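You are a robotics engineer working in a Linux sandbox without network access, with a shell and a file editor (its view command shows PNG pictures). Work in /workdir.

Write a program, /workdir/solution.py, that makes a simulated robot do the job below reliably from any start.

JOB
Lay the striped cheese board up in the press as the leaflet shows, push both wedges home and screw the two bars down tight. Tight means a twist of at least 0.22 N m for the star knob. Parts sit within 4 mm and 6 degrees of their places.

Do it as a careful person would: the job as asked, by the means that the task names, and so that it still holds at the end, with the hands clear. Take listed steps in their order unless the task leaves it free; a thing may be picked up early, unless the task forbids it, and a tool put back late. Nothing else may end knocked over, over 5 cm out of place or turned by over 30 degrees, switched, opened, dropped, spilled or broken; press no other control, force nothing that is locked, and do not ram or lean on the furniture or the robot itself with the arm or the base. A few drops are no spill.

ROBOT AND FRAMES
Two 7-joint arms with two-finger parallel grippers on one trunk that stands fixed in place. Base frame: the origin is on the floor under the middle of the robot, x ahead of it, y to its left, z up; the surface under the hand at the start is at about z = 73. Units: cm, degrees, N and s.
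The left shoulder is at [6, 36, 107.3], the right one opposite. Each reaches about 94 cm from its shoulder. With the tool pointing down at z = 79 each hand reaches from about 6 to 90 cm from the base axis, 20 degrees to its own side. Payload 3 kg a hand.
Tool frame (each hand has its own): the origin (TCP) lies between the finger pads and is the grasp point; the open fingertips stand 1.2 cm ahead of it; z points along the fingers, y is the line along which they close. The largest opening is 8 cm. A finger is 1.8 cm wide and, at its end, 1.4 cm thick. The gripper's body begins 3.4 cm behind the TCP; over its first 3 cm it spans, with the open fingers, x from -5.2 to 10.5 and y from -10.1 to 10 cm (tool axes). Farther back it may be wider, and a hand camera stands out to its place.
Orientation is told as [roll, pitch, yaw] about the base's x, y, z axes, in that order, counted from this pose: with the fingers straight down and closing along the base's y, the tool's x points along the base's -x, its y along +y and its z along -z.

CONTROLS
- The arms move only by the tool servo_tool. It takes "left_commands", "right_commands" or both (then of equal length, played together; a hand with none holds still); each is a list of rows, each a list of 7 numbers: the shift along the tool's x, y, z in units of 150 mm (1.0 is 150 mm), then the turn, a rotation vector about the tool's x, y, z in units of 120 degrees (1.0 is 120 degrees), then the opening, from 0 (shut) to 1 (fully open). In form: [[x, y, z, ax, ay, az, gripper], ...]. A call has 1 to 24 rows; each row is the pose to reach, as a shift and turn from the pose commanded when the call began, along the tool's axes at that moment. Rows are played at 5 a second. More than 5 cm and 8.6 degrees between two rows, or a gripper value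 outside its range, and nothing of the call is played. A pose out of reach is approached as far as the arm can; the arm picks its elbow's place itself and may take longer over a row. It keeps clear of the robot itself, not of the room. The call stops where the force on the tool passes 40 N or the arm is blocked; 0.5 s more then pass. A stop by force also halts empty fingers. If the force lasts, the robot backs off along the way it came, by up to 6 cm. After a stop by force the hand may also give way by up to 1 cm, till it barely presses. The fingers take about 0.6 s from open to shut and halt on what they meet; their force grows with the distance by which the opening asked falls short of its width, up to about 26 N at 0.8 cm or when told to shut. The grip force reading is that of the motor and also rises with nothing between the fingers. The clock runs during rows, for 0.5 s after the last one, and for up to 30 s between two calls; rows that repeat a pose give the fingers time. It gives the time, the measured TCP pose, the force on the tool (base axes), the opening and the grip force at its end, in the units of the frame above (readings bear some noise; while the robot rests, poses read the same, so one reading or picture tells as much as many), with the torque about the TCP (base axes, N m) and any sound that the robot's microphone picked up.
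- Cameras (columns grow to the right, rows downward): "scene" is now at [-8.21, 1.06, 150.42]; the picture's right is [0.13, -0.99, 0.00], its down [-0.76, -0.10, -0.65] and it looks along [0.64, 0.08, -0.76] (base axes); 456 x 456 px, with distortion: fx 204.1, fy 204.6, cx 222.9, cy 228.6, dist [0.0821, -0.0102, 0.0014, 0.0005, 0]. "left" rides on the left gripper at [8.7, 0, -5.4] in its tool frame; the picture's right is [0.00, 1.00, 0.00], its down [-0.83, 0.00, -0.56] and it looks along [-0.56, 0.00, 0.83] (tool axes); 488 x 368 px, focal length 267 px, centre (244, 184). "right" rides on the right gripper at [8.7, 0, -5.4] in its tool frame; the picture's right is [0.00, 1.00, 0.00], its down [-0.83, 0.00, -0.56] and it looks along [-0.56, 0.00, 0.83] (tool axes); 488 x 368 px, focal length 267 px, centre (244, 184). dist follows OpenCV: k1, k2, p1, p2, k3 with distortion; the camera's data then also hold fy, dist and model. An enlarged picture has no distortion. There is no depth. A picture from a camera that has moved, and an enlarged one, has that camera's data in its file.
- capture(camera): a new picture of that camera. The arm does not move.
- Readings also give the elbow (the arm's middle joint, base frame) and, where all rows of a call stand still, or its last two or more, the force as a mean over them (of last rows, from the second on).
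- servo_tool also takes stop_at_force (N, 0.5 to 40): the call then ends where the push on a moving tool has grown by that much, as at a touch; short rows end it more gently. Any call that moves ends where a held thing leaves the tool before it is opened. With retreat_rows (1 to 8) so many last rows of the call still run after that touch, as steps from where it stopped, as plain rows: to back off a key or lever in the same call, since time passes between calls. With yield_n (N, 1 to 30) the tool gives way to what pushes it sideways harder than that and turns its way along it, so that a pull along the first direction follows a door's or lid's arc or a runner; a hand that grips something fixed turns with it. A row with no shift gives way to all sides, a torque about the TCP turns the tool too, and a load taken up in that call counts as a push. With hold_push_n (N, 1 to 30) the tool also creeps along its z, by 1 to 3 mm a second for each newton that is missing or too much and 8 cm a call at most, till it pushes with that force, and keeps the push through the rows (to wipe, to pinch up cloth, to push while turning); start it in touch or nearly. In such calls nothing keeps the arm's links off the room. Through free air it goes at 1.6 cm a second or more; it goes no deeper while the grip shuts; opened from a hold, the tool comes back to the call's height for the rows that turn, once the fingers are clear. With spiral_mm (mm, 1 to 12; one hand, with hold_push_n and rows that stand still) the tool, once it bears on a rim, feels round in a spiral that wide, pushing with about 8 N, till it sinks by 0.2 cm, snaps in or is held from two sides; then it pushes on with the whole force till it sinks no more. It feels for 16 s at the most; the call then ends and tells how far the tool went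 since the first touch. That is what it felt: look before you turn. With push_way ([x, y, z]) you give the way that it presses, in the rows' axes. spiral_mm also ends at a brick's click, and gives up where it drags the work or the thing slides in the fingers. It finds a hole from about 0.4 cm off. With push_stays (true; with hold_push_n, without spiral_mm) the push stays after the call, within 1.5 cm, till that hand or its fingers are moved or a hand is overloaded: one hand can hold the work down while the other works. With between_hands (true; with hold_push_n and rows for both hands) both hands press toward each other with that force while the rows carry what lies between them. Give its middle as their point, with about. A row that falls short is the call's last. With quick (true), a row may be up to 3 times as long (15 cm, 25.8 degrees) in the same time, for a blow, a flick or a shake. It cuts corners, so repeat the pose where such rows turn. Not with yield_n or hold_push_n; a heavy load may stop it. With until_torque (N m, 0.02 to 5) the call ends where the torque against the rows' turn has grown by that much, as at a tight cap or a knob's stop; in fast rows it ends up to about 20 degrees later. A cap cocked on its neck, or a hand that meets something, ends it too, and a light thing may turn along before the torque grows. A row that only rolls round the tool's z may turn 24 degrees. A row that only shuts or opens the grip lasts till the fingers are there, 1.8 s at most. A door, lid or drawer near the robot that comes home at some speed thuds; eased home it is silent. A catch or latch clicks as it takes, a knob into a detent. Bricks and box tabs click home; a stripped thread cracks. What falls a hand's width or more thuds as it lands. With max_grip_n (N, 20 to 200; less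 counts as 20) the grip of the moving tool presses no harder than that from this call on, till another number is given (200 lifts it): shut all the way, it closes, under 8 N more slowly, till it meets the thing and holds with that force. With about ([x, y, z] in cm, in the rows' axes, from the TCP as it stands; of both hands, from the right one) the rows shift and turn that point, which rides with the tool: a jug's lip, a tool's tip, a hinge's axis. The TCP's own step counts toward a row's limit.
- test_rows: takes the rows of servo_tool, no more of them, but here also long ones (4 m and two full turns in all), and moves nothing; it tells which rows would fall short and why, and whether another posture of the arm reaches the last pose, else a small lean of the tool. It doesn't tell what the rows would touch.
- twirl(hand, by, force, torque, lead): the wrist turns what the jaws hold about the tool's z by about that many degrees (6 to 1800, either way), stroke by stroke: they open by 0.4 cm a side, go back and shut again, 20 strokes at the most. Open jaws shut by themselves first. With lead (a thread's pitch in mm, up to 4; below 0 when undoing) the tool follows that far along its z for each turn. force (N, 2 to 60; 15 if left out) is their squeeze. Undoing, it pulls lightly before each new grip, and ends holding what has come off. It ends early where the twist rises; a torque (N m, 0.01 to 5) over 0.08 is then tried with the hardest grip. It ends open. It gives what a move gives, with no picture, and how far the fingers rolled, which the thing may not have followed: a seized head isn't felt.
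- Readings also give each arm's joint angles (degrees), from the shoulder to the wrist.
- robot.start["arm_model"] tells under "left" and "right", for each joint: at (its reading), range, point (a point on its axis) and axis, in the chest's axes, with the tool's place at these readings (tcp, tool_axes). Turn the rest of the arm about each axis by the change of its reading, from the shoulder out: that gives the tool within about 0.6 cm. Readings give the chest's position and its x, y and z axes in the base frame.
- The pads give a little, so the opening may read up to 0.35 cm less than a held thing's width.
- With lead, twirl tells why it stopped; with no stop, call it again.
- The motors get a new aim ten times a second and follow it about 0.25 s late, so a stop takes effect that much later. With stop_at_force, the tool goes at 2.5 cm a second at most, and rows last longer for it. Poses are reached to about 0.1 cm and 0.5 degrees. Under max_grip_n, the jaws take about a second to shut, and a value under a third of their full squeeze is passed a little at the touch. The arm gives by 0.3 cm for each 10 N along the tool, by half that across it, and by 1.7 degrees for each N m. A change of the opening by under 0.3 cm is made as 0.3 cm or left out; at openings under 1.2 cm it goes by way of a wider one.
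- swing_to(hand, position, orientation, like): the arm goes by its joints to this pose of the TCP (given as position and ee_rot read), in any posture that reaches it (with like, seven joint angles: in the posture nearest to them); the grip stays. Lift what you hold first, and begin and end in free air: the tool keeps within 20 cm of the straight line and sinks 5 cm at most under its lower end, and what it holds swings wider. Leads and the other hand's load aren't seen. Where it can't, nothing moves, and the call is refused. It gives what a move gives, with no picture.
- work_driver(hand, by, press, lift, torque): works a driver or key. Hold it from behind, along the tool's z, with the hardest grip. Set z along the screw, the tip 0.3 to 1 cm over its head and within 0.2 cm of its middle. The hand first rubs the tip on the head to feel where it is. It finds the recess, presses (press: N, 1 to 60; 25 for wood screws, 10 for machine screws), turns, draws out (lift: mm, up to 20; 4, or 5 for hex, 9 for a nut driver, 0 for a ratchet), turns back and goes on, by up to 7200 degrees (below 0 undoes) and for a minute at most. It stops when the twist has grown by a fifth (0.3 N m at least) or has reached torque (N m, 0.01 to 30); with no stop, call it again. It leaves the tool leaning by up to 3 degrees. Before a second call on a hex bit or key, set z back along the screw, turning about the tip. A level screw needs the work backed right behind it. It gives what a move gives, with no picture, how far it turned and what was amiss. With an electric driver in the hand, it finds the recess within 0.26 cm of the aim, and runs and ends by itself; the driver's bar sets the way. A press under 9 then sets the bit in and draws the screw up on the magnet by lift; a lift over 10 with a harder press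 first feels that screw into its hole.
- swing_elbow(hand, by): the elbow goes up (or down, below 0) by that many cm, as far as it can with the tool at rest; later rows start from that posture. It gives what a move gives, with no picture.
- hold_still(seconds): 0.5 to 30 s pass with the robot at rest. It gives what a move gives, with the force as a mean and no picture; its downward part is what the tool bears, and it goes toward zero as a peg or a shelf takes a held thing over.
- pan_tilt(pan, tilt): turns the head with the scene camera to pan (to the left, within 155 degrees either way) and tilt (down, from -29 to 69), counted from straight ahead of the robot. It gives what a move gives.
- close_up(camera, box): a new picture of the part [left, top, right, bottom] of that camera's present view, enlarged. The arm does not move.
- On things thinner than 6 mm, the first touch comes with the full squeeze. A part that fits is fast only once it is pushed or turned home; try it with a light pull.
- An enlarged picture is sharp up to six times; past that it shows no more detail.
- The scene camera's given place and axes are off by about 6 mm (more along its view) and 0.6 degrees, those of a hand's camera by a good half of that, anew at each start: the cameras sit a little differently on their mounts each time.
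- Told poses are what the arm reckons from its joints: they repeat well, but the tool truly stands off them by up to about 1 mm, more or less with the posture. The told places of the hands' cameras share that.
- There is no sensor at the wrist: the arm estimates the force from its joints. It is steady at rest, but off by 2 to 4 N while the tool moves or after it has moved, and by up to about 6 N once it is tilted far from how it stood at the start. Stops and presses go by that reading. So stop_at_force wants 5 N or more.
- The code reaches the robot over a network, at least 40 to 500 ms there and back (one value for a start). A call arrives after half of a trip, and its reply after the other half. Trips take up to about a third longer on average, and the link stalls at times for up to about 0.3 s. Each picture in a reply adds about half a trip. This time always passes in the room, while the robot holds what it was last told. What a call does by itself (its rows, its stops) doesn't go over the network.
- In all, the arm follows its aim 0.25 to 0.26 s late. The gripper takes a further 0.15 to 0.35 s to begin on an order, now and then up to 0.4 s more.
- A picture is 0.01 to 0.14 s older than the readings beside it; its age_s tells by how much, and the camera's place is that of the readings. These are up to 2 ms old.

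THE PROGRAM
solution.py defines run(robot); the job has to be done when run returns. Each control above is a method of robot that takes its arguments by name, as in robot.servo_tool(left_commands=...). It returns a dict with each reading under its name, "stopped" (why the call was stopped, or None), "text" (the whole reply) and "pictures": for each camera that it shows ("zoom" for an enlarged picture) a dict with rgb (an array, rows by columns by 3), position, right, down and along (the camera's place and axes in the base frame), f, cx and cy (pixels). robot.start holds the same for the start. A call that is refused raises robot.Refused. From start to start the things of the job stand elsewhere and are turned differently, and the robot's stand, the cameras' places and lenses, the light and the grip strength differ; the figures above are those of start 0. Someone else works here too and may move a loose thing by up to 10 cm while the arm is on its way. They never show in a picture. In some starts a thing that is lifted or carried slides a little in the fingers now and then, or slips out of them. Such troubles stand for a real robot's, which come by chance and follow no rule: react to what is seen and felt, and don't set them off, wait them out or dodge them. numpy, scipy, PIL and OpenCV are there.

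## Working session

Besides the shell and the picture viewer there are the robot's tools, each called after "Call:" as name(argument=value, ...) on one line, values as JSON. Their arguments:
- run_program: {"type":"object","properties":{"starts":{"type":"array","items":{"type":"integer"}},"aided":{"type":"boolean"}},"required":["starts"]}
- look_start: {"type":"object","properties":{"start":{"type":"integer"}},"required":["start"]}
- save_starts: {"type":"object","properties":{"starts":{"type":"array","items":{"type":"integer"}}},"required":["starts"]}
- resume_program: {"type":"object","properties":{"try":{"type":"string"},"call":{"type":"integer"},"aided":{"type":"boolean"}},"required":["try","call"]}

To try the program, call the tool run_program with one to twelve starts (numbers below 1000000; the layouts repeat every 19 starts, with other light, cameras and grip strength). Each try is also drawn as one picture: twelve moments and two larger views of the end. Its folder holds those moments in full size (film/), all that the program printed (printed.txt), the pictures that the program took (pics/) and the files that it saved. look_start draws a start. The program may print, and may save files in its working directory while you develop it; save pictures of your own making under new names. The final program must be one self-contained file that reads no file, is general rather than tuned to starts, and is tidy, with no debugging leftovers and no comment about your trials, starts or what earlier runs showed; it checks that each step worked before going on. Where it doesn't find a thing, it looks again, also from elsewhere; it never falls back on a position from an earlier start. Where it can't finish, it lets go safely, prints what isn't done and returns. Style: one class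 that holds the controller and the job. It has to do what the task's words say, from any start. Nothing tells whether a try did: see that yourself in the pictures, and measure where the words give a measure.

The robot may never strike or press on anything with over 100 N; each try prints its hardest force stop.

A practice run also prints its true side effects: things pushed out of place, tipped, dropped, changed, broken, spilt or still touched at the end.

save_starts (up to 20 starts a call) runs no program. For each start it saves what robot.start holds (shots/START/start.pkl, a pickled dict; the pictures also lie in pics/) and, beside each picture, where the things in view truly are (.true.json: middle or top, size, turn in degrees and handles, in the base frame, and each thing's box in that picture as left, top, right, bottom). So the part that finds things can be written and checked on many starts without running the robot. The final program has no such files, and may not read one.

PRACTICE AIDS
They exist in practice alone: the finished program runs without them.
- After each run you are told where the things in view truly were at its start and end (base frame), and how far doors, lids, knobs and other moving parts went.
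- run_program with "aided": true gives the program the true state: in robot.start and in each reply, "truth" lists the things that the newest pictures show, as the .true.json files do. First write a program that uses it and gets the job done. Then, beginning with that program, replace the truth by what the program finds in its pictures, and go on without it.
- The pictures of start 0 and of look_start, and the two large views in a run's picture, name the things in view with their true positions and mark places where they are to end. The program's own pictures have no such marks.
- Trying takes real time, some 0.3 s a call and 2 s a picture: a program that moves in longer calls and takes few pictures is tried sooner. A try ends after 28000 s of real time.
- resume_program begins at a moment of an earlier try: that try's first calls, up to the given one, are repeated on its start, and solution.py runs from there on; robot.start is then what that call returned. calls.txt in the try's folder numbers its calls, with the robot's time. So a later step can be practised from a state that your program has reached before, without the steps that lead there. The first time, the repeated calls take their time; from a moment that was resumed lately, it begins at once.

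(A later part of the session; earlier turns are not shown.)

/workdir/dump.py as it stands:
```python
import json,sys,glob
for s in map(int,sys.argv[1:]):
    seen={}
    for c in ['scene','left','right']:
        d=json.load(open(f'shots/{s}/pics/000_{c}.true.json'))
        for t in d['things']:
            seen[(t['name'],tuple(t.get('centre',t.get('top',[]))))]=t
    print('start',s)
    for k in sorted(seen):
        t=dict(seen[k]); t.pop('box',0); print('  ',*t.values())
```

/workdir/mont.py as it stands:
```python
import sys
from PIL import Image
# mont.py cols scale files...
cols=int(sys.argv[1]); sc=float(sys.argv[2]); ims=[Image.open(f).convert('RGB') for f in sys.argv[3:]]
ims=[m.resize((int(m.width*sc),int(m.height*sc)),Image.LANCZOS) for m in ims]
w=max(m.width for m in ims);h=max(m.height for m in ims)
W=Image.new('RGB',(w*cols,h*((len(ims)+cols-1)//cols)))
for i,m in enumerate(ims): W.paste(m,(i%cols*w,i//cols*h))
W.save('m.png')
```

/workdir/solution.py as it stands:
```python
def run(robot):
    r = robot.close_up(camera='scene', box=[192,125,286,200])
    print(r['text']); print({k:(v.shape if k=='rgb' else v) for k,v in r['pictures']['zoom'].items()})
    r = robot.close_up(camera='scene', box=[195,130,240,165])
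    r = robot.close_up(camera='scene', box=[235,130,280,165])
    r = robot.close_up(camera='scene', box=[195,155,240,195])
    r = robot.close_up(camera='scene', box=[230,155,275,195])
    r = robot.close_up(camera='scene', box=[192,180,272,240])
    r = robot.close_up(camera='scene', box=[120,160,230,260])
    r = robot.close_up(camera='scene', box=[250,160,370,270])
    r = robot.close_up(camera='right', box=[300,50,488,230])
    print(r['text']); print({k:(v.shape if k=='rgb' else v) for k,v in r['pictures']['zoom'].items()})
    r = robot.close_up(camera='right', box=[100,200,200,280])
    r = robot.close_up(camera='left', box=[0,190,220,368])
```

View /workdir/m.png

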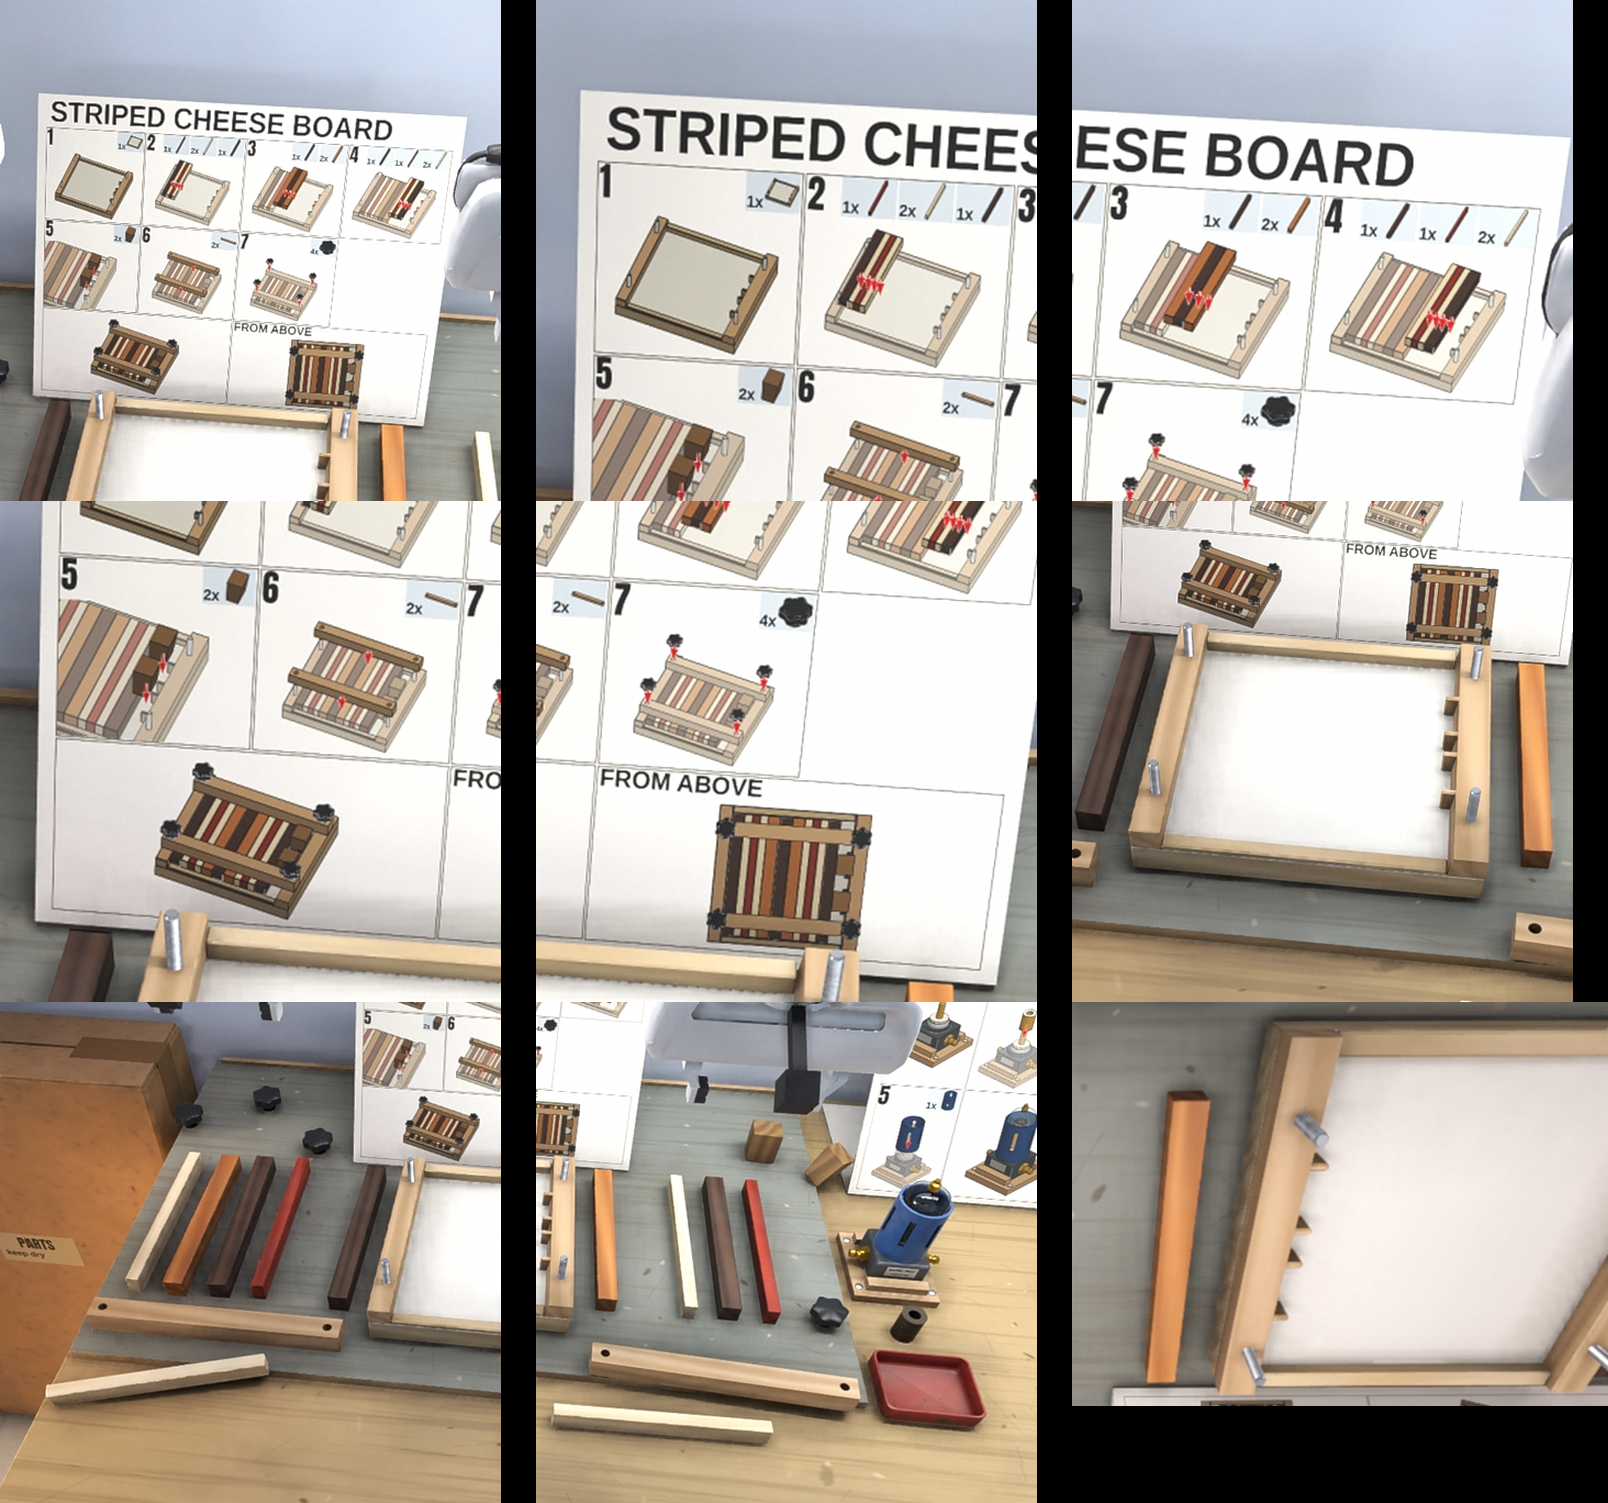

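```bash
cd /workdir; python3 dump.py $(seq 4 18) | grep -v -E "strip \[(68.5|68.8|69.1), [-0-9.]+, 75.3\]" | sed 's/ hardwood strip//; s/\[[0-9.]*, [0-9.]*, [0-9.]*\] \(-\?[0-9.]*\) \([0-9]*\) \[/\1 \2 [/' ; python3 dump.py $(seq 0 18) | grep -E "start|red|brown" | grep -E "start|69.1, -" | awk '{printf "%s %s %s; ", $1,$2,$5}'
```

```text
start 4
   clamping bar [51.7, 24.9, 75.4] -102.0 0 [74.2, 76.6]
   clamping bar [53.0, -33.8, 75.4] -90.0 0 [74.2, 76.6]
   oak wedge [81.9, -48.4, 76.5] -123.0 0 [74.2, 78.8]
   oak wedge [92.6, -29.8, 76.5] 34.0 0 [74.2, 78.8]
   orange [45.7, -23.9, 74.1] 4.0 0 [73.0, 75.2]
   red [78.0, -41.4, 75.3] 95.0 0 [74.2, 76.4]
   star knob [90.6, 29.9, 75.3] -96.0 0 [74.2, 76.5]
start 5
   clamping bar [53.0, -23.8, 75.4] -90.0 0 [74.2, 76.6]
   clamping bar [53.0, 36.2, 75.4] -90.0 0 [74.2, 76.6]
   cream [43.1, 36.6, 74.1] 169.0 0 [73.0, 75.2]
   cream [72.0, 50.8, 75.3] -89.0 0 [74.2, 76.4]
   oak wedge [85.4, -37.0, 76.5] -139.0 0 [74.2, 78.8]
   oak wedge [93.8, -26.0, 76.5] 54.0 0 [74.2, 78.8]
   star knob [94.4, 32.9, 75.3] -26.0 0 [74.2, 76.5]
start 6
   clamping bar [46.7, 16.6, 75.1] 71.0 9 [73.0, 77.2]
   clamping bar [53.0, -28.8, 75.4] -90.0 0 [74.2, 76.6]
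   cream [55.1, 30.3, 75.3] 0.0 0 [74.2, 76.4]
   oak wedge [81.2, -40.4, 76.5] 23.0 0 [74.2, 78.8]
   oak wedge [88.3, -38.7, 76.5] 81.0 0 [74.2, 78.8]
   star knob [84.8, 45.0, 75.3] 24.0 0 [74.2, 76.5]
start 7
   brown [74.4, -35.9, 75.3] -92.0 0 [74.2, 76.4]
   clamping bar [44.1, -23.5, 75.1] -136.0 5 [73.0, 77.1]
   clamping bar [53.0, 36.2, 75.4] -90.0 0 [74.2, 76.6]
   cream [76.5, -22.9, 75.3] -90.0 0 [74.2, 76.4]
   oak wedge [85.5, -29.8, 76.5] -83.0 0 [74.2, 78.8]
   oak wedge [92.7, -27.0, 76.5] -60.0 0 [74.2, 78.8]
   star knob [90.3, 36.5, 75.3] 14.0 0 [74.2, 76.5]
start 8
   brown [45.7, 26.4, 74.1] -2.0 0 [73.0, 75.2]
   brown [67.1, -29.6, 75.3] -87.0 0 [74.2, 76.4]
   clamping bar [53.0, -23.8, 75.4] -90.0 0 [74.2, 76.6]
   clamping bar [53.0, 36.2, 75.4] -90.0 0 [74.2, 76.6]
   oak wedge [83.4, -36.7, 76.5] 69.0 0 [74.2, 78.8]
   oak wedge [84.2, -23.2, 76.5] -80.0 0 [74.2, 78.8]
   red [44.4, -15.6, 74.1] 5.0 0 [73.0, 75.2]
   star knob [91.2, 43.9, 75.3] -86.0 0 [74.2, 76.5]
start 9
   clamping bar [43.2, -15.7, 74.7] 107.0 31 [73.0, 76.4]
   clamping bar [53.0, 36.2, 75.4] -90.0 0 [74.2, 76.6]
   cream [46.2, 36.0, 74.1] 6.0 0 [73.0, 75.2]
   oak wedge [83.7, -23.4, 76.5] -78.0 0 [74.2, 78.8]
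   oak wedge [85.1, -31.2, 76.5] 168.0 0 [74.2, 78.8]
   red [63.1, -31.2, 75.3] -79.0 0 [74.2, 76.4]
   star knob [83.3, 49.3, 75.3] -45.0 0 [74.2, 76.5]
start 10
   clamping bar [43.8, 22.0, 74.9] 70.0 7 [73.0, 76.7]
   clamping bar [46.0, -16.2, 74.2] -87.0 0 [73.0, 75.4]
   oak wedge [86.3, -42.2, 76.5] 12.0 0 [74.2, 78.8]
   oak wedge [91.9, -35.9, 76.5] -119.0 0 [74.2, 78.8]
   star knob [91.8, 27.7, 75.3] 151.0 0 [74.2, 76.5]
start 11
   clamping bar [46.2, -16.4, 75.0] -102.0 11 [73.0, 76.9]
   clamping bar [46.9, 35.5, 75.2] 113.0 9 [73.0, 77.3]
   oak wedge [85.1, -23.0, 76.5] -3.0 0 [74.2, 78.8]
   oak wedge [87.3, -36.2, 76.5] 44.0 0 [74.2, 78.8]
   star knob [91.9, 41.5, 75.3] 98.0 0 [74.2, 76.5]
start 12
   brown [55.3, -27.3, 75.3] -180.0 0 [74.2, 76.4]
   clamping bar [43.1, 13.6, 75.0] -126.0 5 [73.0, 76.9]
   clamping bar [43.3, -18.8, 74.2] 100.0 0 [73.0, 75.4]
   cream [50.1, 39.4, 75.3] 152.0 0 [74.2, 76.4]
   oak wedge [85.1, -29.2, 76.5] -117.0 0 [74.2, 78.8]
   oak wedge [93.4, -27.2, 76.5] 136.0 0 [74.2, 78.8]
   star knob [91.8, 46.2, 75.3] 158.0 0 [74.2, 76.5]
start 13
   brown [63.1, 16.9, 75.3] -80.0 0 [74.2, 76.4]
   brown [70.3, 26.7, 75.3] 93.0 0 [74.2, 76.4]
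   clamping bar [43.1, 12.5, 74.2] -89.0 0 [73.0, 75.4]
   clamping bar [46.0, -23.1, 74.2] 91.0 0 [73.0, 75.4]
   cream [46.0, 18.3, 73.7] 89.0 90 [73.0, 74.4]
   oak wedge [82.7, -44.7, 76.5] -102.0 0 [74.2, 78.8]
   oak wedge [86.1, -32.5, 76.5] -7.0 0 [74.2, 78.8]
   star knob [88.3, 39.5, 75.3] -57.0 0 [74.2, 76.5]
start 14
   clamping bar [53.0, -23.8, 75.4] -90.0 0 [74.2, 76.6]
   clamping bar [53.0, 36.2, 75.4] -90.0 0 [74.2, 76.6]
   oak wedge [86.3, -30.3, 76.5] -136.0 0 [74.2, 78.8]
   oak wedge [92.5, -21.8, 76.5] 93.0 0 [74.2, 78.8]
   red [44.0, 38.7, 73.7] 158.0 90 [73.0, 74.4]
   red [70.9, -33.4, 75.3] 69.0 0 [74.2, 76.4]
   star knob [91.1, 47.5, 75.3] -8.0 0 [74.2, 76.5]
start 15
   clamping bar [44.0, 0.6, 74.3] 95.0 90 [73.0, 75.6]
   clamping bar [53.0, -28.8, 75.4] -90.0 0 [74.2, 76.6]
   cream [44.5, 28.4, 74.7] -159.0 8 [73.0, 76.5]
   oak wedge [84.4, -41.8, 76.5] -140.0 0 [74.2, 78.8]
   oak wedge [89.7, -30.6, 76.5] -99.0 0 [74.2, 78.8]
   star knob [94.0, 32.9, 75.3] -147.0 0 [74.2, 76.5]
start 16
   clamping bar [47.0, -9.3, 75.1] -106.0 11 [73.0, 77.3]
   clamping bar [49.3, 27.7, 75.4] -84.0 0 [74.2, 76.6]
   oak wedge [79.5, -33.9, 76.5] 98.0 0 [74.2, 78.8]
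   oak wedge [84.5, -24.7, 76.5] 91.0 0 [74.2, 78.8]
   star knob [84.3, 46.2, 75.3] -90.0 0 [74.2, 76.5]
start 17
   clamping bar [49.1, 40.9, 75.4] -114.0 0 [74.2, 76.6]
   clamping bar [53.0, -18.8, 75.4] -90.0 0 [74.2, 76.6]
   oak wedge [80.0, -29.2, 76.5] -11.0 0 [74.2, 78.8]
   oak wedge [89.7, -25.0, 76.5] 39.0 0 [74.2, 78.8]
   orange [45.0, -5.4, 74.1] -9.0 0 [73.0, 75.2]
   star knob [84.8, 49.3, 75.3] -106.0 0 [74.2, 76.5]
start 18
   clamping bar [45.0, 28.8, 75.1] -55.0 6 [73.0, 77.1]
   clamping bar [46.2, -22.6, 75.0] 76.0 10 [73.0, 77.0]
   cream [77.9, 44.3, 75.3] -87.0 0 [74.2, 76.4]
   oak wedge [80.4, -41.8, 76.5] 58.0 0 [74.2, 78.8]
   oak wedge [93.9, -25.6, 76.5] -162.0 0 [74.2, 78.8]
   orange [43.3, 3.1, 74.8] 36.0 6 [73.0, 76.6]
   star knob [93.1, 37.8, 75.3] 99.0 0 [74.2, 76.5]
start 0 ; brown hardwood -25.2,; red hardwood -29.8,; start 1 ; brown hardwood -25.2,; red hardwood -29.8,; start 2 ; brown hardwood -35.2,; red hardwood -39.8,; start 3 ; brown hardwood -30.2,; red hardwood -34.8,; start 4 ; brown hardwood -35.2,; start 5 ; brown hardwood -25.2,; red hardwood -29.8,; start 6 ; brown hardwood -30.2,; red hardwood -34.8,; start 7 ; red hardwood -29.8,; start 8 ; start 9 ; brown hardwood -25.2,; start 10 ; brown hardwood -35.2,; red hardwood -39.8,; start 11 ; brown hardwood -25.2,; start 12 ; red hardwood -29.8,; start 13 ; brown hardwood -35.2,; red hardwood -39.8,; start 14 ; brown hardwood -25.2,; start 15 ; brown hardwood -30.2,; red hardwood -34.8,; start 16 ; brown hardwood -25.2,; red hardwood -29.8,; start 17 ; brown hardwood -20.2,; red hardwood -24.8,; start 18 ; brown hardwood -30.2,; red hardwood -34.8,; 
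```

View /workdir/runs/002_start0/film.png

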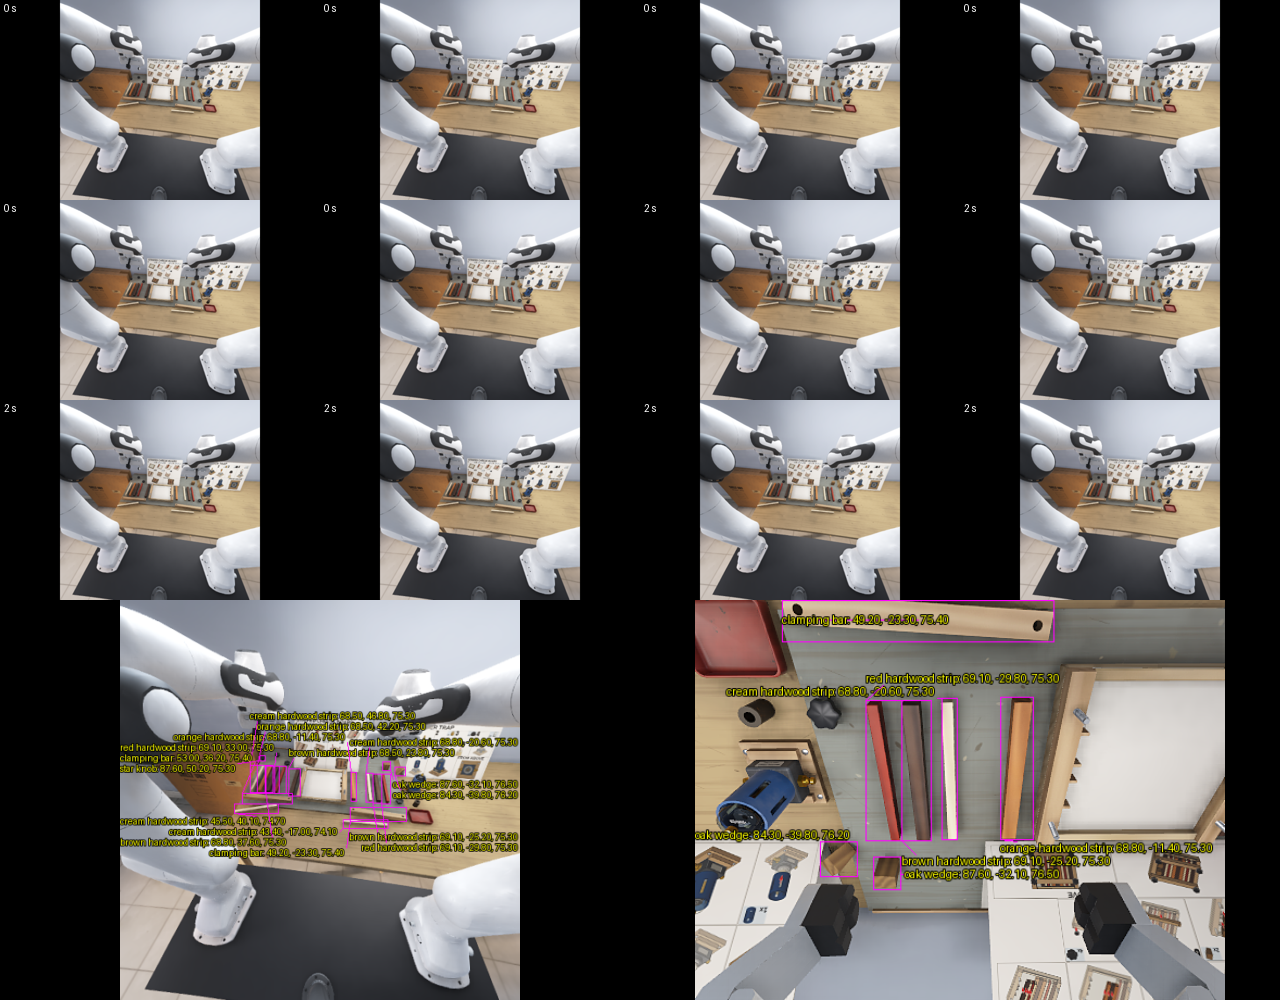

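```bash
cd /workdir; python3 -c "
import pickle,numpy as np
np.set_printoptions(precision=3,suppress=True,linewidth=200)
for s in range(19):
    d=pickle.load(open(f'shots/{s}/start.pkl','rb'))
    p=d['pictures']; L=p['left']; R=p['right']; S=p['scene']
    print(s,S['position'],S['f'],S['rgb'].shape[0],d['head pan, tilt'],'|',d['left_position'],d['left_ee_rot'][2],L['position']-d['left_position'],L['f'],L['cx'],L.get('dist'),'|',d['right_position'],R['position']-d['right_position'],R['f'])
"
cat > base.py <<'E'
import time, pickle
import numpy as np
from scipy.spatial.transform import Rotation as Rot
np.set_printoptions(precision=2,suppress=True,linewidth=200)
R0=np.diag([-1.,1,-1])
def ori(r,p,y): return Rot.from_euler('xyz',[r,p,y],degrees=True).as_matrix()@R0
class B:
    def __init__(s,robot):
        s.r=robot; s.last=robot.start; s.g={h:s.last[h+'_gripper_width']/8 for h in('left','right')}; s.n=0
    def pose(s,h): return np.array(s.last[h+'_position']),ori(*s.last[h+'_ee_rot'])
    def go(s,h,p,R=None,g=None,step=3.,**kw):
        while True:
            p0,Ra=s.pose(h)
            if R is None:R=Ra
            if g is not None:s.g[h]=g/8
            d=Ra.T@(np.array(p)-p0); w=Rot.from_matrix(Ra.T@R).as_rotvec(degrees=True)
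            n=int(max(1,np.ceil(np.linalg.norm(d)/step),np.ceil(np.linalg.norm(w)/8)))
            rows=[[*(d*k/n/15),*(w*k/n/120),min(1,s.g[h])] for k in range(1,min(n,24)+1)]
            s.last=s.r.servo_tool(**{h+'_commands':[[float(x) for x in r] for r in rows]},**kw)
            if n<=24 or s.last['stopped']: return s.last
    def zoom(s,h,P,mag):
        p,R=s.pose(h); c=R.T@(np.array(P)-p)-[8.7,0,-5.4]
        z=c@[-.563,0,.826]; u=244+267*c[1]/z; v=184+267*(c@[-.826,0,-.563])/z
        w,hh=244/mag,184/mag; u=np.clip(u,w,488-w); v=np.clip(v,hh,368-hh)
        return s.r.close_up(camera=h,box=[int(u-w),int(v-hh),int(u+w),int(v+hh)])
E
cat base.py > solution.py; cat >> solution.py <<'E'
def run(robot):
    b=B(robot)
    t=time.time()
    r=b.go('left',[55,45,108]); print(time.time()-t, r['text'], list(r['pictures']), list(r))
    r=b.go('right',[68,6,100]); print(time.time()-t, r['text']); print(r.get('truth'))
    r=b.zoom('right',[68,6,76],1.2); print(r.get('truth'))
    for yaw in (0,90,180):
        R=ori(0,0,yaw)
        r=b.go('right',np.array([68,-3,92])-R[:,0]*(2 if yaw<100 else 6),R); print(r['text'])
        b.zoom('right',[69,-5,77],1.5)
    r=b.go('right',[68,4,92],ori(0,0,-90)); print(r['text'])
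    b.zoom('right',[69,-5,77],1.5)
    b.zoom('right',[66,-5,77],4)
    r=b.go('right',[66,8,92],ori(0,0,90)); print(r['text'])
    b.zoom('right',[69,18,77],1.5)
    r=b.go('right',[66,6,95],ori(0,-30,0)); print(r['text'])
    b.zoom('right',[88,6,85],1.0)
    b.zoom('right',[85,-2,79],4)
    print(time.time()-t)
E
```

```text
0 [ -8.21   1.06 150.42] 204.1 456 [7.4, 49.7] | [61.64, 31.88, 108.32] 0.0 [-8.57  0.01  5.41] 267.0 244.0 None | [56.24, -19.08, 106.02] [-8.74  0.    5.32] 267.0
1 [ -7.62   0.77 150.83] 209.8 456 [5.0, 45.7] | [49.11, 23.78, 107.52] 0.0 [-8.56 -0.01  5.42] 267.0 244.0 None | [59.97, -24.35, 107.19] [-8.73  0.    5.32] 267.0
2 [ -7.47  -0.76 152.09] 201.9 456 [-4.9, 39.8] | [63.45, 15.59, 100.79] 0.1 [-8.59  0.    5.38] 267.0 244.0 None | [45.76, -24.89, 108.3] [-8.71 -0.02  5.32] 267.0
3 [ -8.69   0.41 150.1 ] 202.7 456 [3.1, 53.4] | [55.84, 17.03, 106.83] 0.1 [-8.6  -0.01  5.41] 267.0 244.0 None | [45.18, -26.88, 110.05] [-8.73  0.    5.33] 267.0
4 [ -8.75  -1.09 150.1 ] 165.1 456 [-8.1, 53.4] | [64.1, 17.09, 106.24] 0.0 [-8.57  0.02  5.39] 267.0 244.0 None | [61.25, -32.31, 107.99] [-8.74  0.01  5.33] 267.0
5 [ -7.98   0.73 151.14] 209.4 456 [4.9, 46.0] | [51.62, 23.98, 102.09] 0.0 [-8.59  0.05  5.39] 267.0 244.0 None | [49.77, -18.0, 101.32] [-8.7  0.   5.3] 267.0
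6 [ -8.06  -0.15 150.96] 157.5 456 [-1.0, 47.2] | [63.91, 27.67, 104.73] 0.0 [-8.58  0.01  5.45] 267.0 244.0 None | [57.6, -26.17, 103.84] [-8.73 -0.03  5.32] 267.0
7 [ -9.08   0.16 149.62] 181.9 456 [1.3, 57.0] | [50.19, 24.61, 107.48] 0.0 [-8.61  0.03  5.38] 267.0 244.0 None | [61.62, -27.16, 100.9] [-8.75  0.    5.31] 267.0
8 [ -7.64   0.44 151.7 ] 218.3 456 [2.9, 42.3] | [62.97, 29.44, 107.36] -0.1 [-8.61  0.02  5.41] 267.0 244.0 None | [50.72, -13.33, 101.09] [-8.71 -0.05  5.34] 267.0
9 [ -7.93   0.77 151.22] 205.1 456 [5.3, 45.5] | [47.94, 21.1, 107.88] 0.0 [-8.59  0.04  5.42] 267.0 244.0 None | [59.66, -21.79, 106.75] [-8.75 -0.02  5.33] 267.0
10 [ -8.85  -0.56 149.91] 198.2 456 [-4.2, 54.7] | [66.57, 20.81, 100.52] 0.1 [-8.59  0.03  5.41] 267.0 244.0 None | [49.84, -35.7, 108.88] [-8.72 -0.04  5.3 ] 267.0
11 [ -7.9    0.82 151.28] 227.9 456 [5.5, 45.0] | [58.38, 30.75, 104.22] -0.1 [-8.6   0.01  5.42] 267.0 244.0 None | [49.93, -25.3, 100.42] [-8.71  0.    5.31] 267.0
12 [ -7.98   0.48 151.09] 217.0 456 [3.3, 46.3] | [47.59, 25.11, 101.21] 0.2 [-8.56  0.03  5.45] 267.0 244.0 None | [59.48, -21.53, 102.13] [-8.71  0.01  5.34] 267.0
13 [ -8.73   0.04 150.03] 207.8 456 [0.3, 53.8] | [58.05, 13.9, 99.26] 0.1 [-8.58  0.    5.41] 267.0 244.0 None | [42.8, -28.52, 100.49] [-8.73 -0.02  5.35] 267.0
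14 [ -8.31   0.71 150.63] 227.6 456 [5.0, 49.5] | [50.16, 16.13, 99.52] 0.1 [-8.58  0.01  5.42] 267.0 244.0 None | [54.18, -27.73, 106.0] [-8.7  -0.01  5.35] 267.0
15 [ -8.42  -0.31 150.44] 183.1 456 [-2.2, 50.9] | [52.5, 19.89, 99.22] 0.0 [-8.61  0.01  5.44] 267.0 244.0 None | [50.83, -31.92, 107.29] [-8.73 -0.03  5.3 ] 267.0
16 [ -8.05   0.42 150.98] 212.8 456 [2.8, 47.1] | [57.59, 21.83, 100.04] 0.1 [-8.53  0.    5.31] 267.0 244.0 None | [58.65, -24.22, 107.91] [-8.73 -0.02  5.34] 267.0
17 [ -8.29   1.08 150.73] 219.9 456 [7.7, 48.9] | [51.62, 30.81, 99.68] 0.0 [-8.6   0.02  5.41] 267.0 244.0 None | [59.32, -20.64, 104.82] [-8.74  0.02  5.32] 267.0
18 [ -8.26  -0.1  150.65] 158.6 456 [-0.7, 49.4] | [66.42, 15.93, 99.08] 0.1 [-8.59  0.03  5.42] 267.0 244.0 None | [48.38, -20.78, 104.07] [-8.74  0.    5.32] 267.0
```

Call:
run_program(starts=[0], aided=true)

```text
start 0: the program ran to its end; ended at 26 s after 17 calls; force stops 0; side effects: none; picture: runs/003_start0/film.png
truly, at the start (base frame, cm): brown hardwood strip middle [68.5, 23.8, 75.3], turned -91.0 degrees; cream hardwood strip middle [68.8, -20.6, 75.3], turned -89.0 degrees; red hardwood strip middle [69.1, 33.0, 75.3], turned -90.0 degrees; cream hardwood strip middle [45.5, 40.1, 74.7], turned -164.0 degrees; orange hardwood strip middle [68.8, -11.4, 75.3], turned -89.0 degrees; brown hardwood strip middle [69.1, -25.2, 75.3], turned -90.0 degrees; orange hardwood strip middle [68.5, 42.2, 75.3], turned -91.0 degrees; cream hardwood strip middle [43.4, -17.0, 74.1], turned -179.0 degrees; red hardwood strip middle [69.1, -29.8, 75.3], turned -90.0 degrees; cream hardwood strip middle [68.5, 46.8, 75.3], turned -91.0 degrees; brown hardwood strip middle [68.8, 37.6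, 75.3], turned -89.0 degrees; oak wedge middle [87.6, -32.1, 76.5], turned -4.0 degrees; oak wedge middle [84.3, -39.8, 76.2], turned 40.0 degrees; clamping bar middle [53.0, 36.2, 75.4], turned -90.0 degrees; clamping bar middle [49.2, -23.3, 75.4], turned -93.0 degrees; star knob middle [87.6, 50.2, 75.3], turned -138.0 degrees
truly, at the end (base frame, cm): brown hardwood strip middle [68.5, 23.8, 75.3], turned -91.0 degrees; cream hardwood strip middle [68.8, -20.6, 75.3], turned -89.0 degrees; red hardwood strip middle [69.1, 33.0, 75.3], turned -90.0 degrees; cream hardwood strip middle [45.5, 40.1, 74.7], turned -164.0 degrees; orange hardwood strip middle [68.8, -11.4, 75.3], turned -89.0 degrees; brown hardwood strip middle [69.1, -25.2, 75.3], turned -90.0 degrees; orange hardwood strip middle [68.5, 42.2, 75.3], turned -91.0 degrees; cream hardwood strip middle [43.4, -17.0, 74.1], turned -179.0 degrees; red hardwood strip middle [69.1, -29.8, 75.3], turned -90.0 degrees; cream hardwood strip middle [68.5, 46.8, 75.3], turned -91.0 degrees; brown hardwood strip middle [68.8, 37.6, 75.3], turned -89.0 degrees; oak wedge middle [87.6, -32.1, 76.5], turned -4.0 degrees; oak wedge middle [84.3, -39.8, 76.2], turned 40.0 degrees; clamping bar middle [53.0, 36.2, 75.4], turned -90.0 degrees; clamping bar middle [49.2, -23.3, 75.4], turned -93.0 degrees; star knob middle [87.6, 50.2, 75.3], turned -138.0 degrees
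llow a turn about the tool's z of: [270.0, -90.0]
chest position: [-0.01, 0.01, 107.29]
chest axes: [[1.0, 0.0, 0.0], [0.0, 1.0, -0.0001], [0.0, 0.0001, 1.0]]
head pan, tilt: [7.4, 49.7]
t: 16.3
left_position: [55.04, 44.91, 107.95]
left_ee_rot: [0.0, 0.0, 0.0]
left_force: [0.4, -0.8, 0.2]
left_ft_torque: [0.11, -0.14, 0.05]
left_gripper_width: 8.0
left_grip_force: 0.1
left_joint angles: [-2.4, -8.8, -7.6, 127.3, -1.3, 61.4, -9.3]
left_elbow: [9.2, 37.19, 139.8]
right_position: [68.05, 3.92, 91.95]
right_ee_rot: [-0.4, 0.0, -90.1]
right_force: [1.1, 0.9, 0.3]
right_ft_torque: [-0.08, 0.14, 0.09]
right_gripper_width: 8.0
right_grip_force: 0.1
right_joint angles: [-10.2, 80.2, 85.3, 71.8, -78.8, 88.8, -208.9]
right_elbow: [38.18, -33.49, 112.0]
right joints allow a turn about the tool's z of: [330.0, 0.0]
chest position: [0.0, -0.01, 107.29]
chest axes: [[1.0, -0.0002, 0.0], [0.0002, 1.0, 0.0001], [0.0, -0.0001, 1.0]]
head pan, tilt: [7.4, 49.7]
t: 21.9
left_position: [55.01, 44.96, 107.94]
left_ee_rot: [0.0, 0.0, 0.0]
left_force: [0.3, 0.6, 0.3]
left_ft_torque: [-0.08, -0.16, 0.08]
left_gripper_width: 8.0
left_grip_force: 0.1
left_joint angles: [-2.5, -8.8, -7.6, 127.3, -1.3, 61.4, -9.3]
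left_elbow: [9.2, 37.19, 139.8]
right_position: [65.95, 8.09, 91.99]
right_ee_rot: [-0.1, 0.0, 89.7]
right_force: [0.0, 0.2, 0.7]
right_ft_torque: [0.13, 0.01, -0.06]
right_gripper_width: 8.0
right_grip_force: 0.1
right_joint angles: [-4.5, 73.6, 76.5, 70.4, -70.0, 83.2, -26.9]
right_elbow: [37.4, -30.38, 114.4]
right joints allow a turn about the tool's z of: [150.0, -180.0]
chest position: [-0.01, 0.0, 107.29]
chest axes: [[1.0, 0.0, 0.0], [0.0, 1.0, 0.0], [0.0, 0.0, 1.0]]
head pan, tilt: [7.4, 49.7]
t: 25.2
left_position: [55.0, 44.96, 107.95]
left_ee_rot: [0.0, 0.0, 0.0]
left_force: [0.5, -0.6, -0.1]
left_ft_torque: [-0.01, -0.07, -0.03]
left_gripper_width: 8.0
left_grip_force: 0.1
left_joint angles: [-2.5, -8.8, -7.6, 127.3, -1.3, 61.4, -9.3]
left_elbow: [9.2, 37.19, 139.8]
right_position: [66.05, 6.01, 95.03]
right_ee_rot: [0.3, -30.3, 0.1]
right_force: [1.0, 1.9, -1.8]
right_ft_torque: [-0.27, 0.03, -0.14]
right_gripper_width: 8.0
right_grip_force: 0.1
right_joint angles: [-15.4, 59.6, 71.5, 96.4, -92.0, 63.6, 83.3]
right_elbow: [35.6, -36.01, 121.01]
right joints allow a turn about the tool's z of: [30.0, -290.0]
chest position: [-0.01, 0.01, 107.29]
chest axes: [[1.0, 0.0, 0.0], [0.0, 1.0, -0.0001], [0.0, 0.0001, 1.0]]
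head pan, tilt: [7.4, 49.7]
13.47623896598816
```

```bash
cd /workdir; head -24 runs/003_start0/printed.txt | tail -5 | cut -c1-900; grep -E "right_joint|right_ee" runs/003_start0/printed.txt | cut -c1-100; grep -o "'name': '[a-z ]*'" runs/003_start0/printed.txt | sort | uniq -c; ls runs/003_start0/pics/*.png; cat runs/003_start0/calls.txt | cut -c1-150 | head -5; python3 mont.py 3 1.2 runs/003_start0/pics/*_zoom.png
```

```text
chest axes: [[1.0, 0.0, -0.0001], [0.0, 1.0, 0.0001], [0.0001, -0.0001, 1.0]]
head pan, tilt: [7.4, 49.7] [] ['stopped', 'text', 't', 'left_position', 'left_ee_rot', 'left_force', 'left_ft_torque', 'left_gripper_width', 'left_grip_force', 'left_joint angles', 'left_elbow', 'right_position', 'right_ee_rot', 'right_force', 'right_ft_torque', 'right_gripper_width', 'right_grip_force', 'right_joint angles', 'right_elbow', "left joints allow a turn about the tool's z of", 'chest position', 'chest axes', 'head pan, tilt', 'truth', 'pictures']
1.77150559425354 t: 4.2
left_position: [54.99, 44.93, 107.96]
left_ee_rot: [0.0, 0.0, 0.0]
right_ee_rot: [0.0, 0.0, 0.0]
right_joint angles: [12.2, -2.3, 6.4, 123.0, 0.3, 59.4, 18.4]
head pan, tilt: [7.4, 49.7] [] ['stopped', 'text', 't', 'left_position', 'left_ee_rot', 'left_force'
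right_ee_rot: [-0.1, 0.0, 0.0]
right_joint angles: [27.2, 42.0, 10.6, 67.5, -7.6, 71.3, 37.6]
right_ee_rot: [0.1, 0.0, 0.0]
right_joint angles: [20.1, 39.8, 9.3, 83.3, -6.9, 57.4, 31.0]
right_ee_rot: [0.1, 0.2, 90.0]
right_joint angles: [10.3, 40.8, 24.7, 85.1, -18.8, 58.4, -50.4]
right_ee_rot: [-0.1, 0.3, -179.9]
right_joint angles: [-6.7, 35.0, 42.3, 102.9, -28.9, 53.1, -131.9]
right_ee_rot: [-0.4, 0.0, -90.1]
right_joint angles: [-10.2, 80.2, 85.3, 71.8, -78.8, 88.8, -208.9]
right_ee_rot: [-0.1, 0.0, 89.7]
right_joint angles: [-4.5, 73.6, 76.5, 70.4, -70.0, 83.2, -26.9]
right_ee_rot: [0.3, -30.3, 0.1]
right_joint angles: [-15.4, 59.6, 71.5, 96.4, -92.0, 63.6, 83.3]
      6 'name': 'brown hardwood strip'
      4 'name': 'clamping bar'
      8 'name': 'cream hardwood strip'
      4 'name': 'oak wedge'
      4 'name': 'orange hardwood strip'
      4 'name': 'red hardwood strip'
      2 'name': 'star knob'
runs/003_start0/pics/000_left.png
runs/003_start0/pics/000_right.png
runs/003_start0/pics/000_scene.png
runs/003_start0/pics/003_zoom.png
runs/003_start0/pics/006_zoom.png
runs/003_start0/pics/008_zoom.png
runs/003_start0/pics/011_zoom.png
runs/003_start0/pics/013_zoom.png
runs/003_start0/pics/014_zoom.png
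runs/003_start0/pics/017_zoom.png
runs/003_start0/pics/019_zoom.png
runs/003_start0/pics/020_zoom.png
1 1.6 s servo_tool
2 4.2 s servo_tool
3 4.4 s close_up
4 6.1 s servo_tool
5 6.3 s close_up
```

View /workdir/m.png

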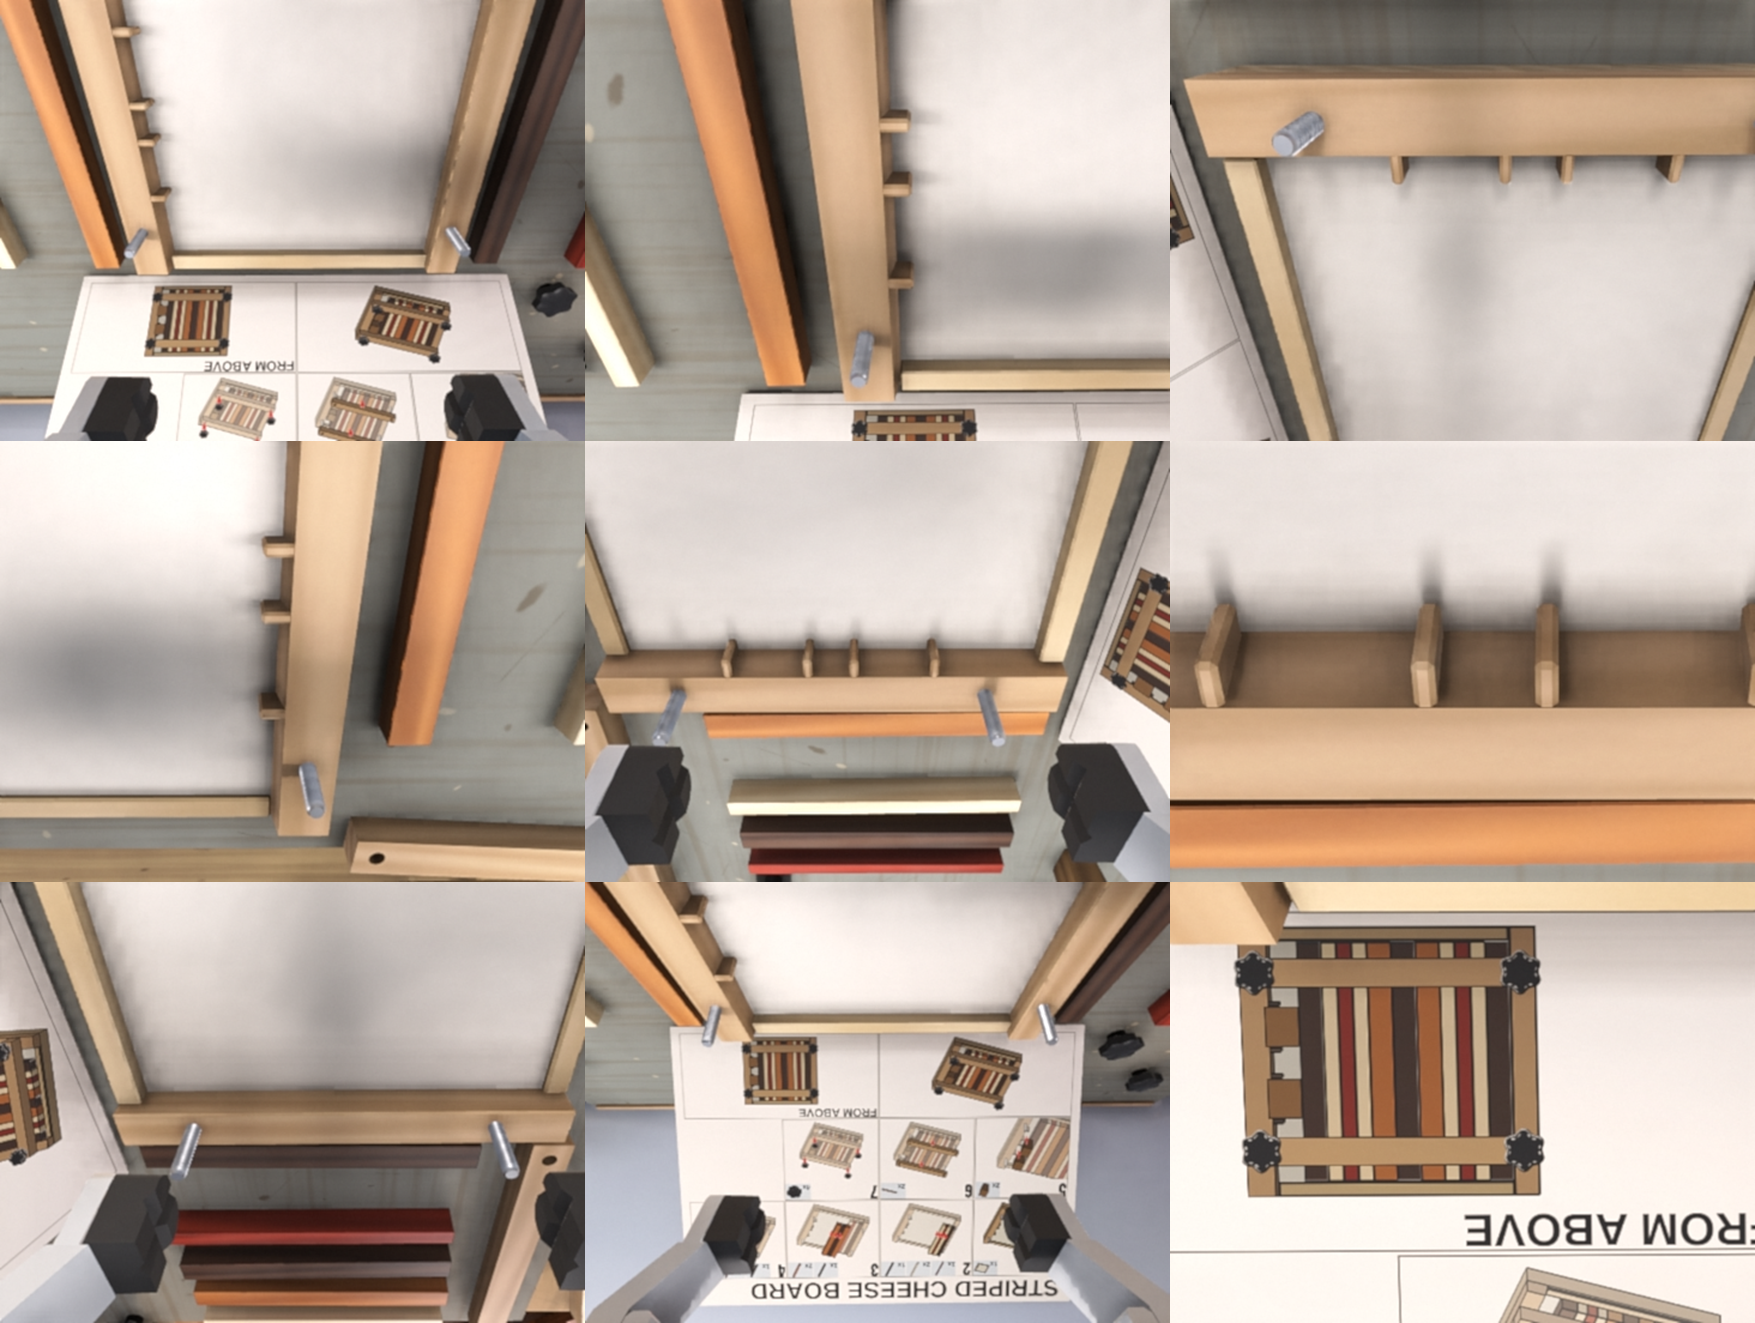

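```bash
cd /workdir
cat base.py > solution.py; cat >> solution.py <<'E'
def run(robot):
    b=B(robot)
    r=b.go('right',[70,-25,100])
    for p,R in (([74,-25,84],ori(0,-25,0)),([80,-28,84],ori(0,-20,70))):
        b.go('right',p,R); b.zoom('right',[81.1,-25.3,76.5],3.5)
    b.go('right',[81,-26,84],ori(0,-10,112)); b.zoom('right',[81.1,-25.3,76.5],3.5)
    b.go('right',[75,-27.7,81],ori(0,-35,22)); b.zoom('right',[81.1,-25.3,76.5],3.5)
    b.go('left',[80,40,95],ori(0,-30,0))
    r=b.go('left',[85,40.3,79],ori(0,-45,0)); print(r['left_position'],r['left_ee_rot'],r['stopped']); b.zoom('left',[93.7,40.3,75.3],4)
    r=b.go('left',[92,40.3,83],ori(0,-15,0)); print(r['left_position'],r['left_ee_rot'],r['stopped']); b.zoom('left',[93.7,40.3,75.3],4)
    b.go('left',[70,30,100],ori(0,-30,0))
    b.go('left',[72,12,95],ori(0,-30,0))
    b.zoom('left',[89,14,87],3.5)
    b.zoom('left',[89,0,87],3.5)
    b.go('left',[55,25,110],ori(0,0,0)); b.go('right',[55,-10,100],ori(0,0,0))
    r=b.go('left',[55,25,100],ori(0,-55,-90)); print(r['text'])
    b.zoom('left',[55,-10,108],1.6)
E
```

```text
(no output)
```

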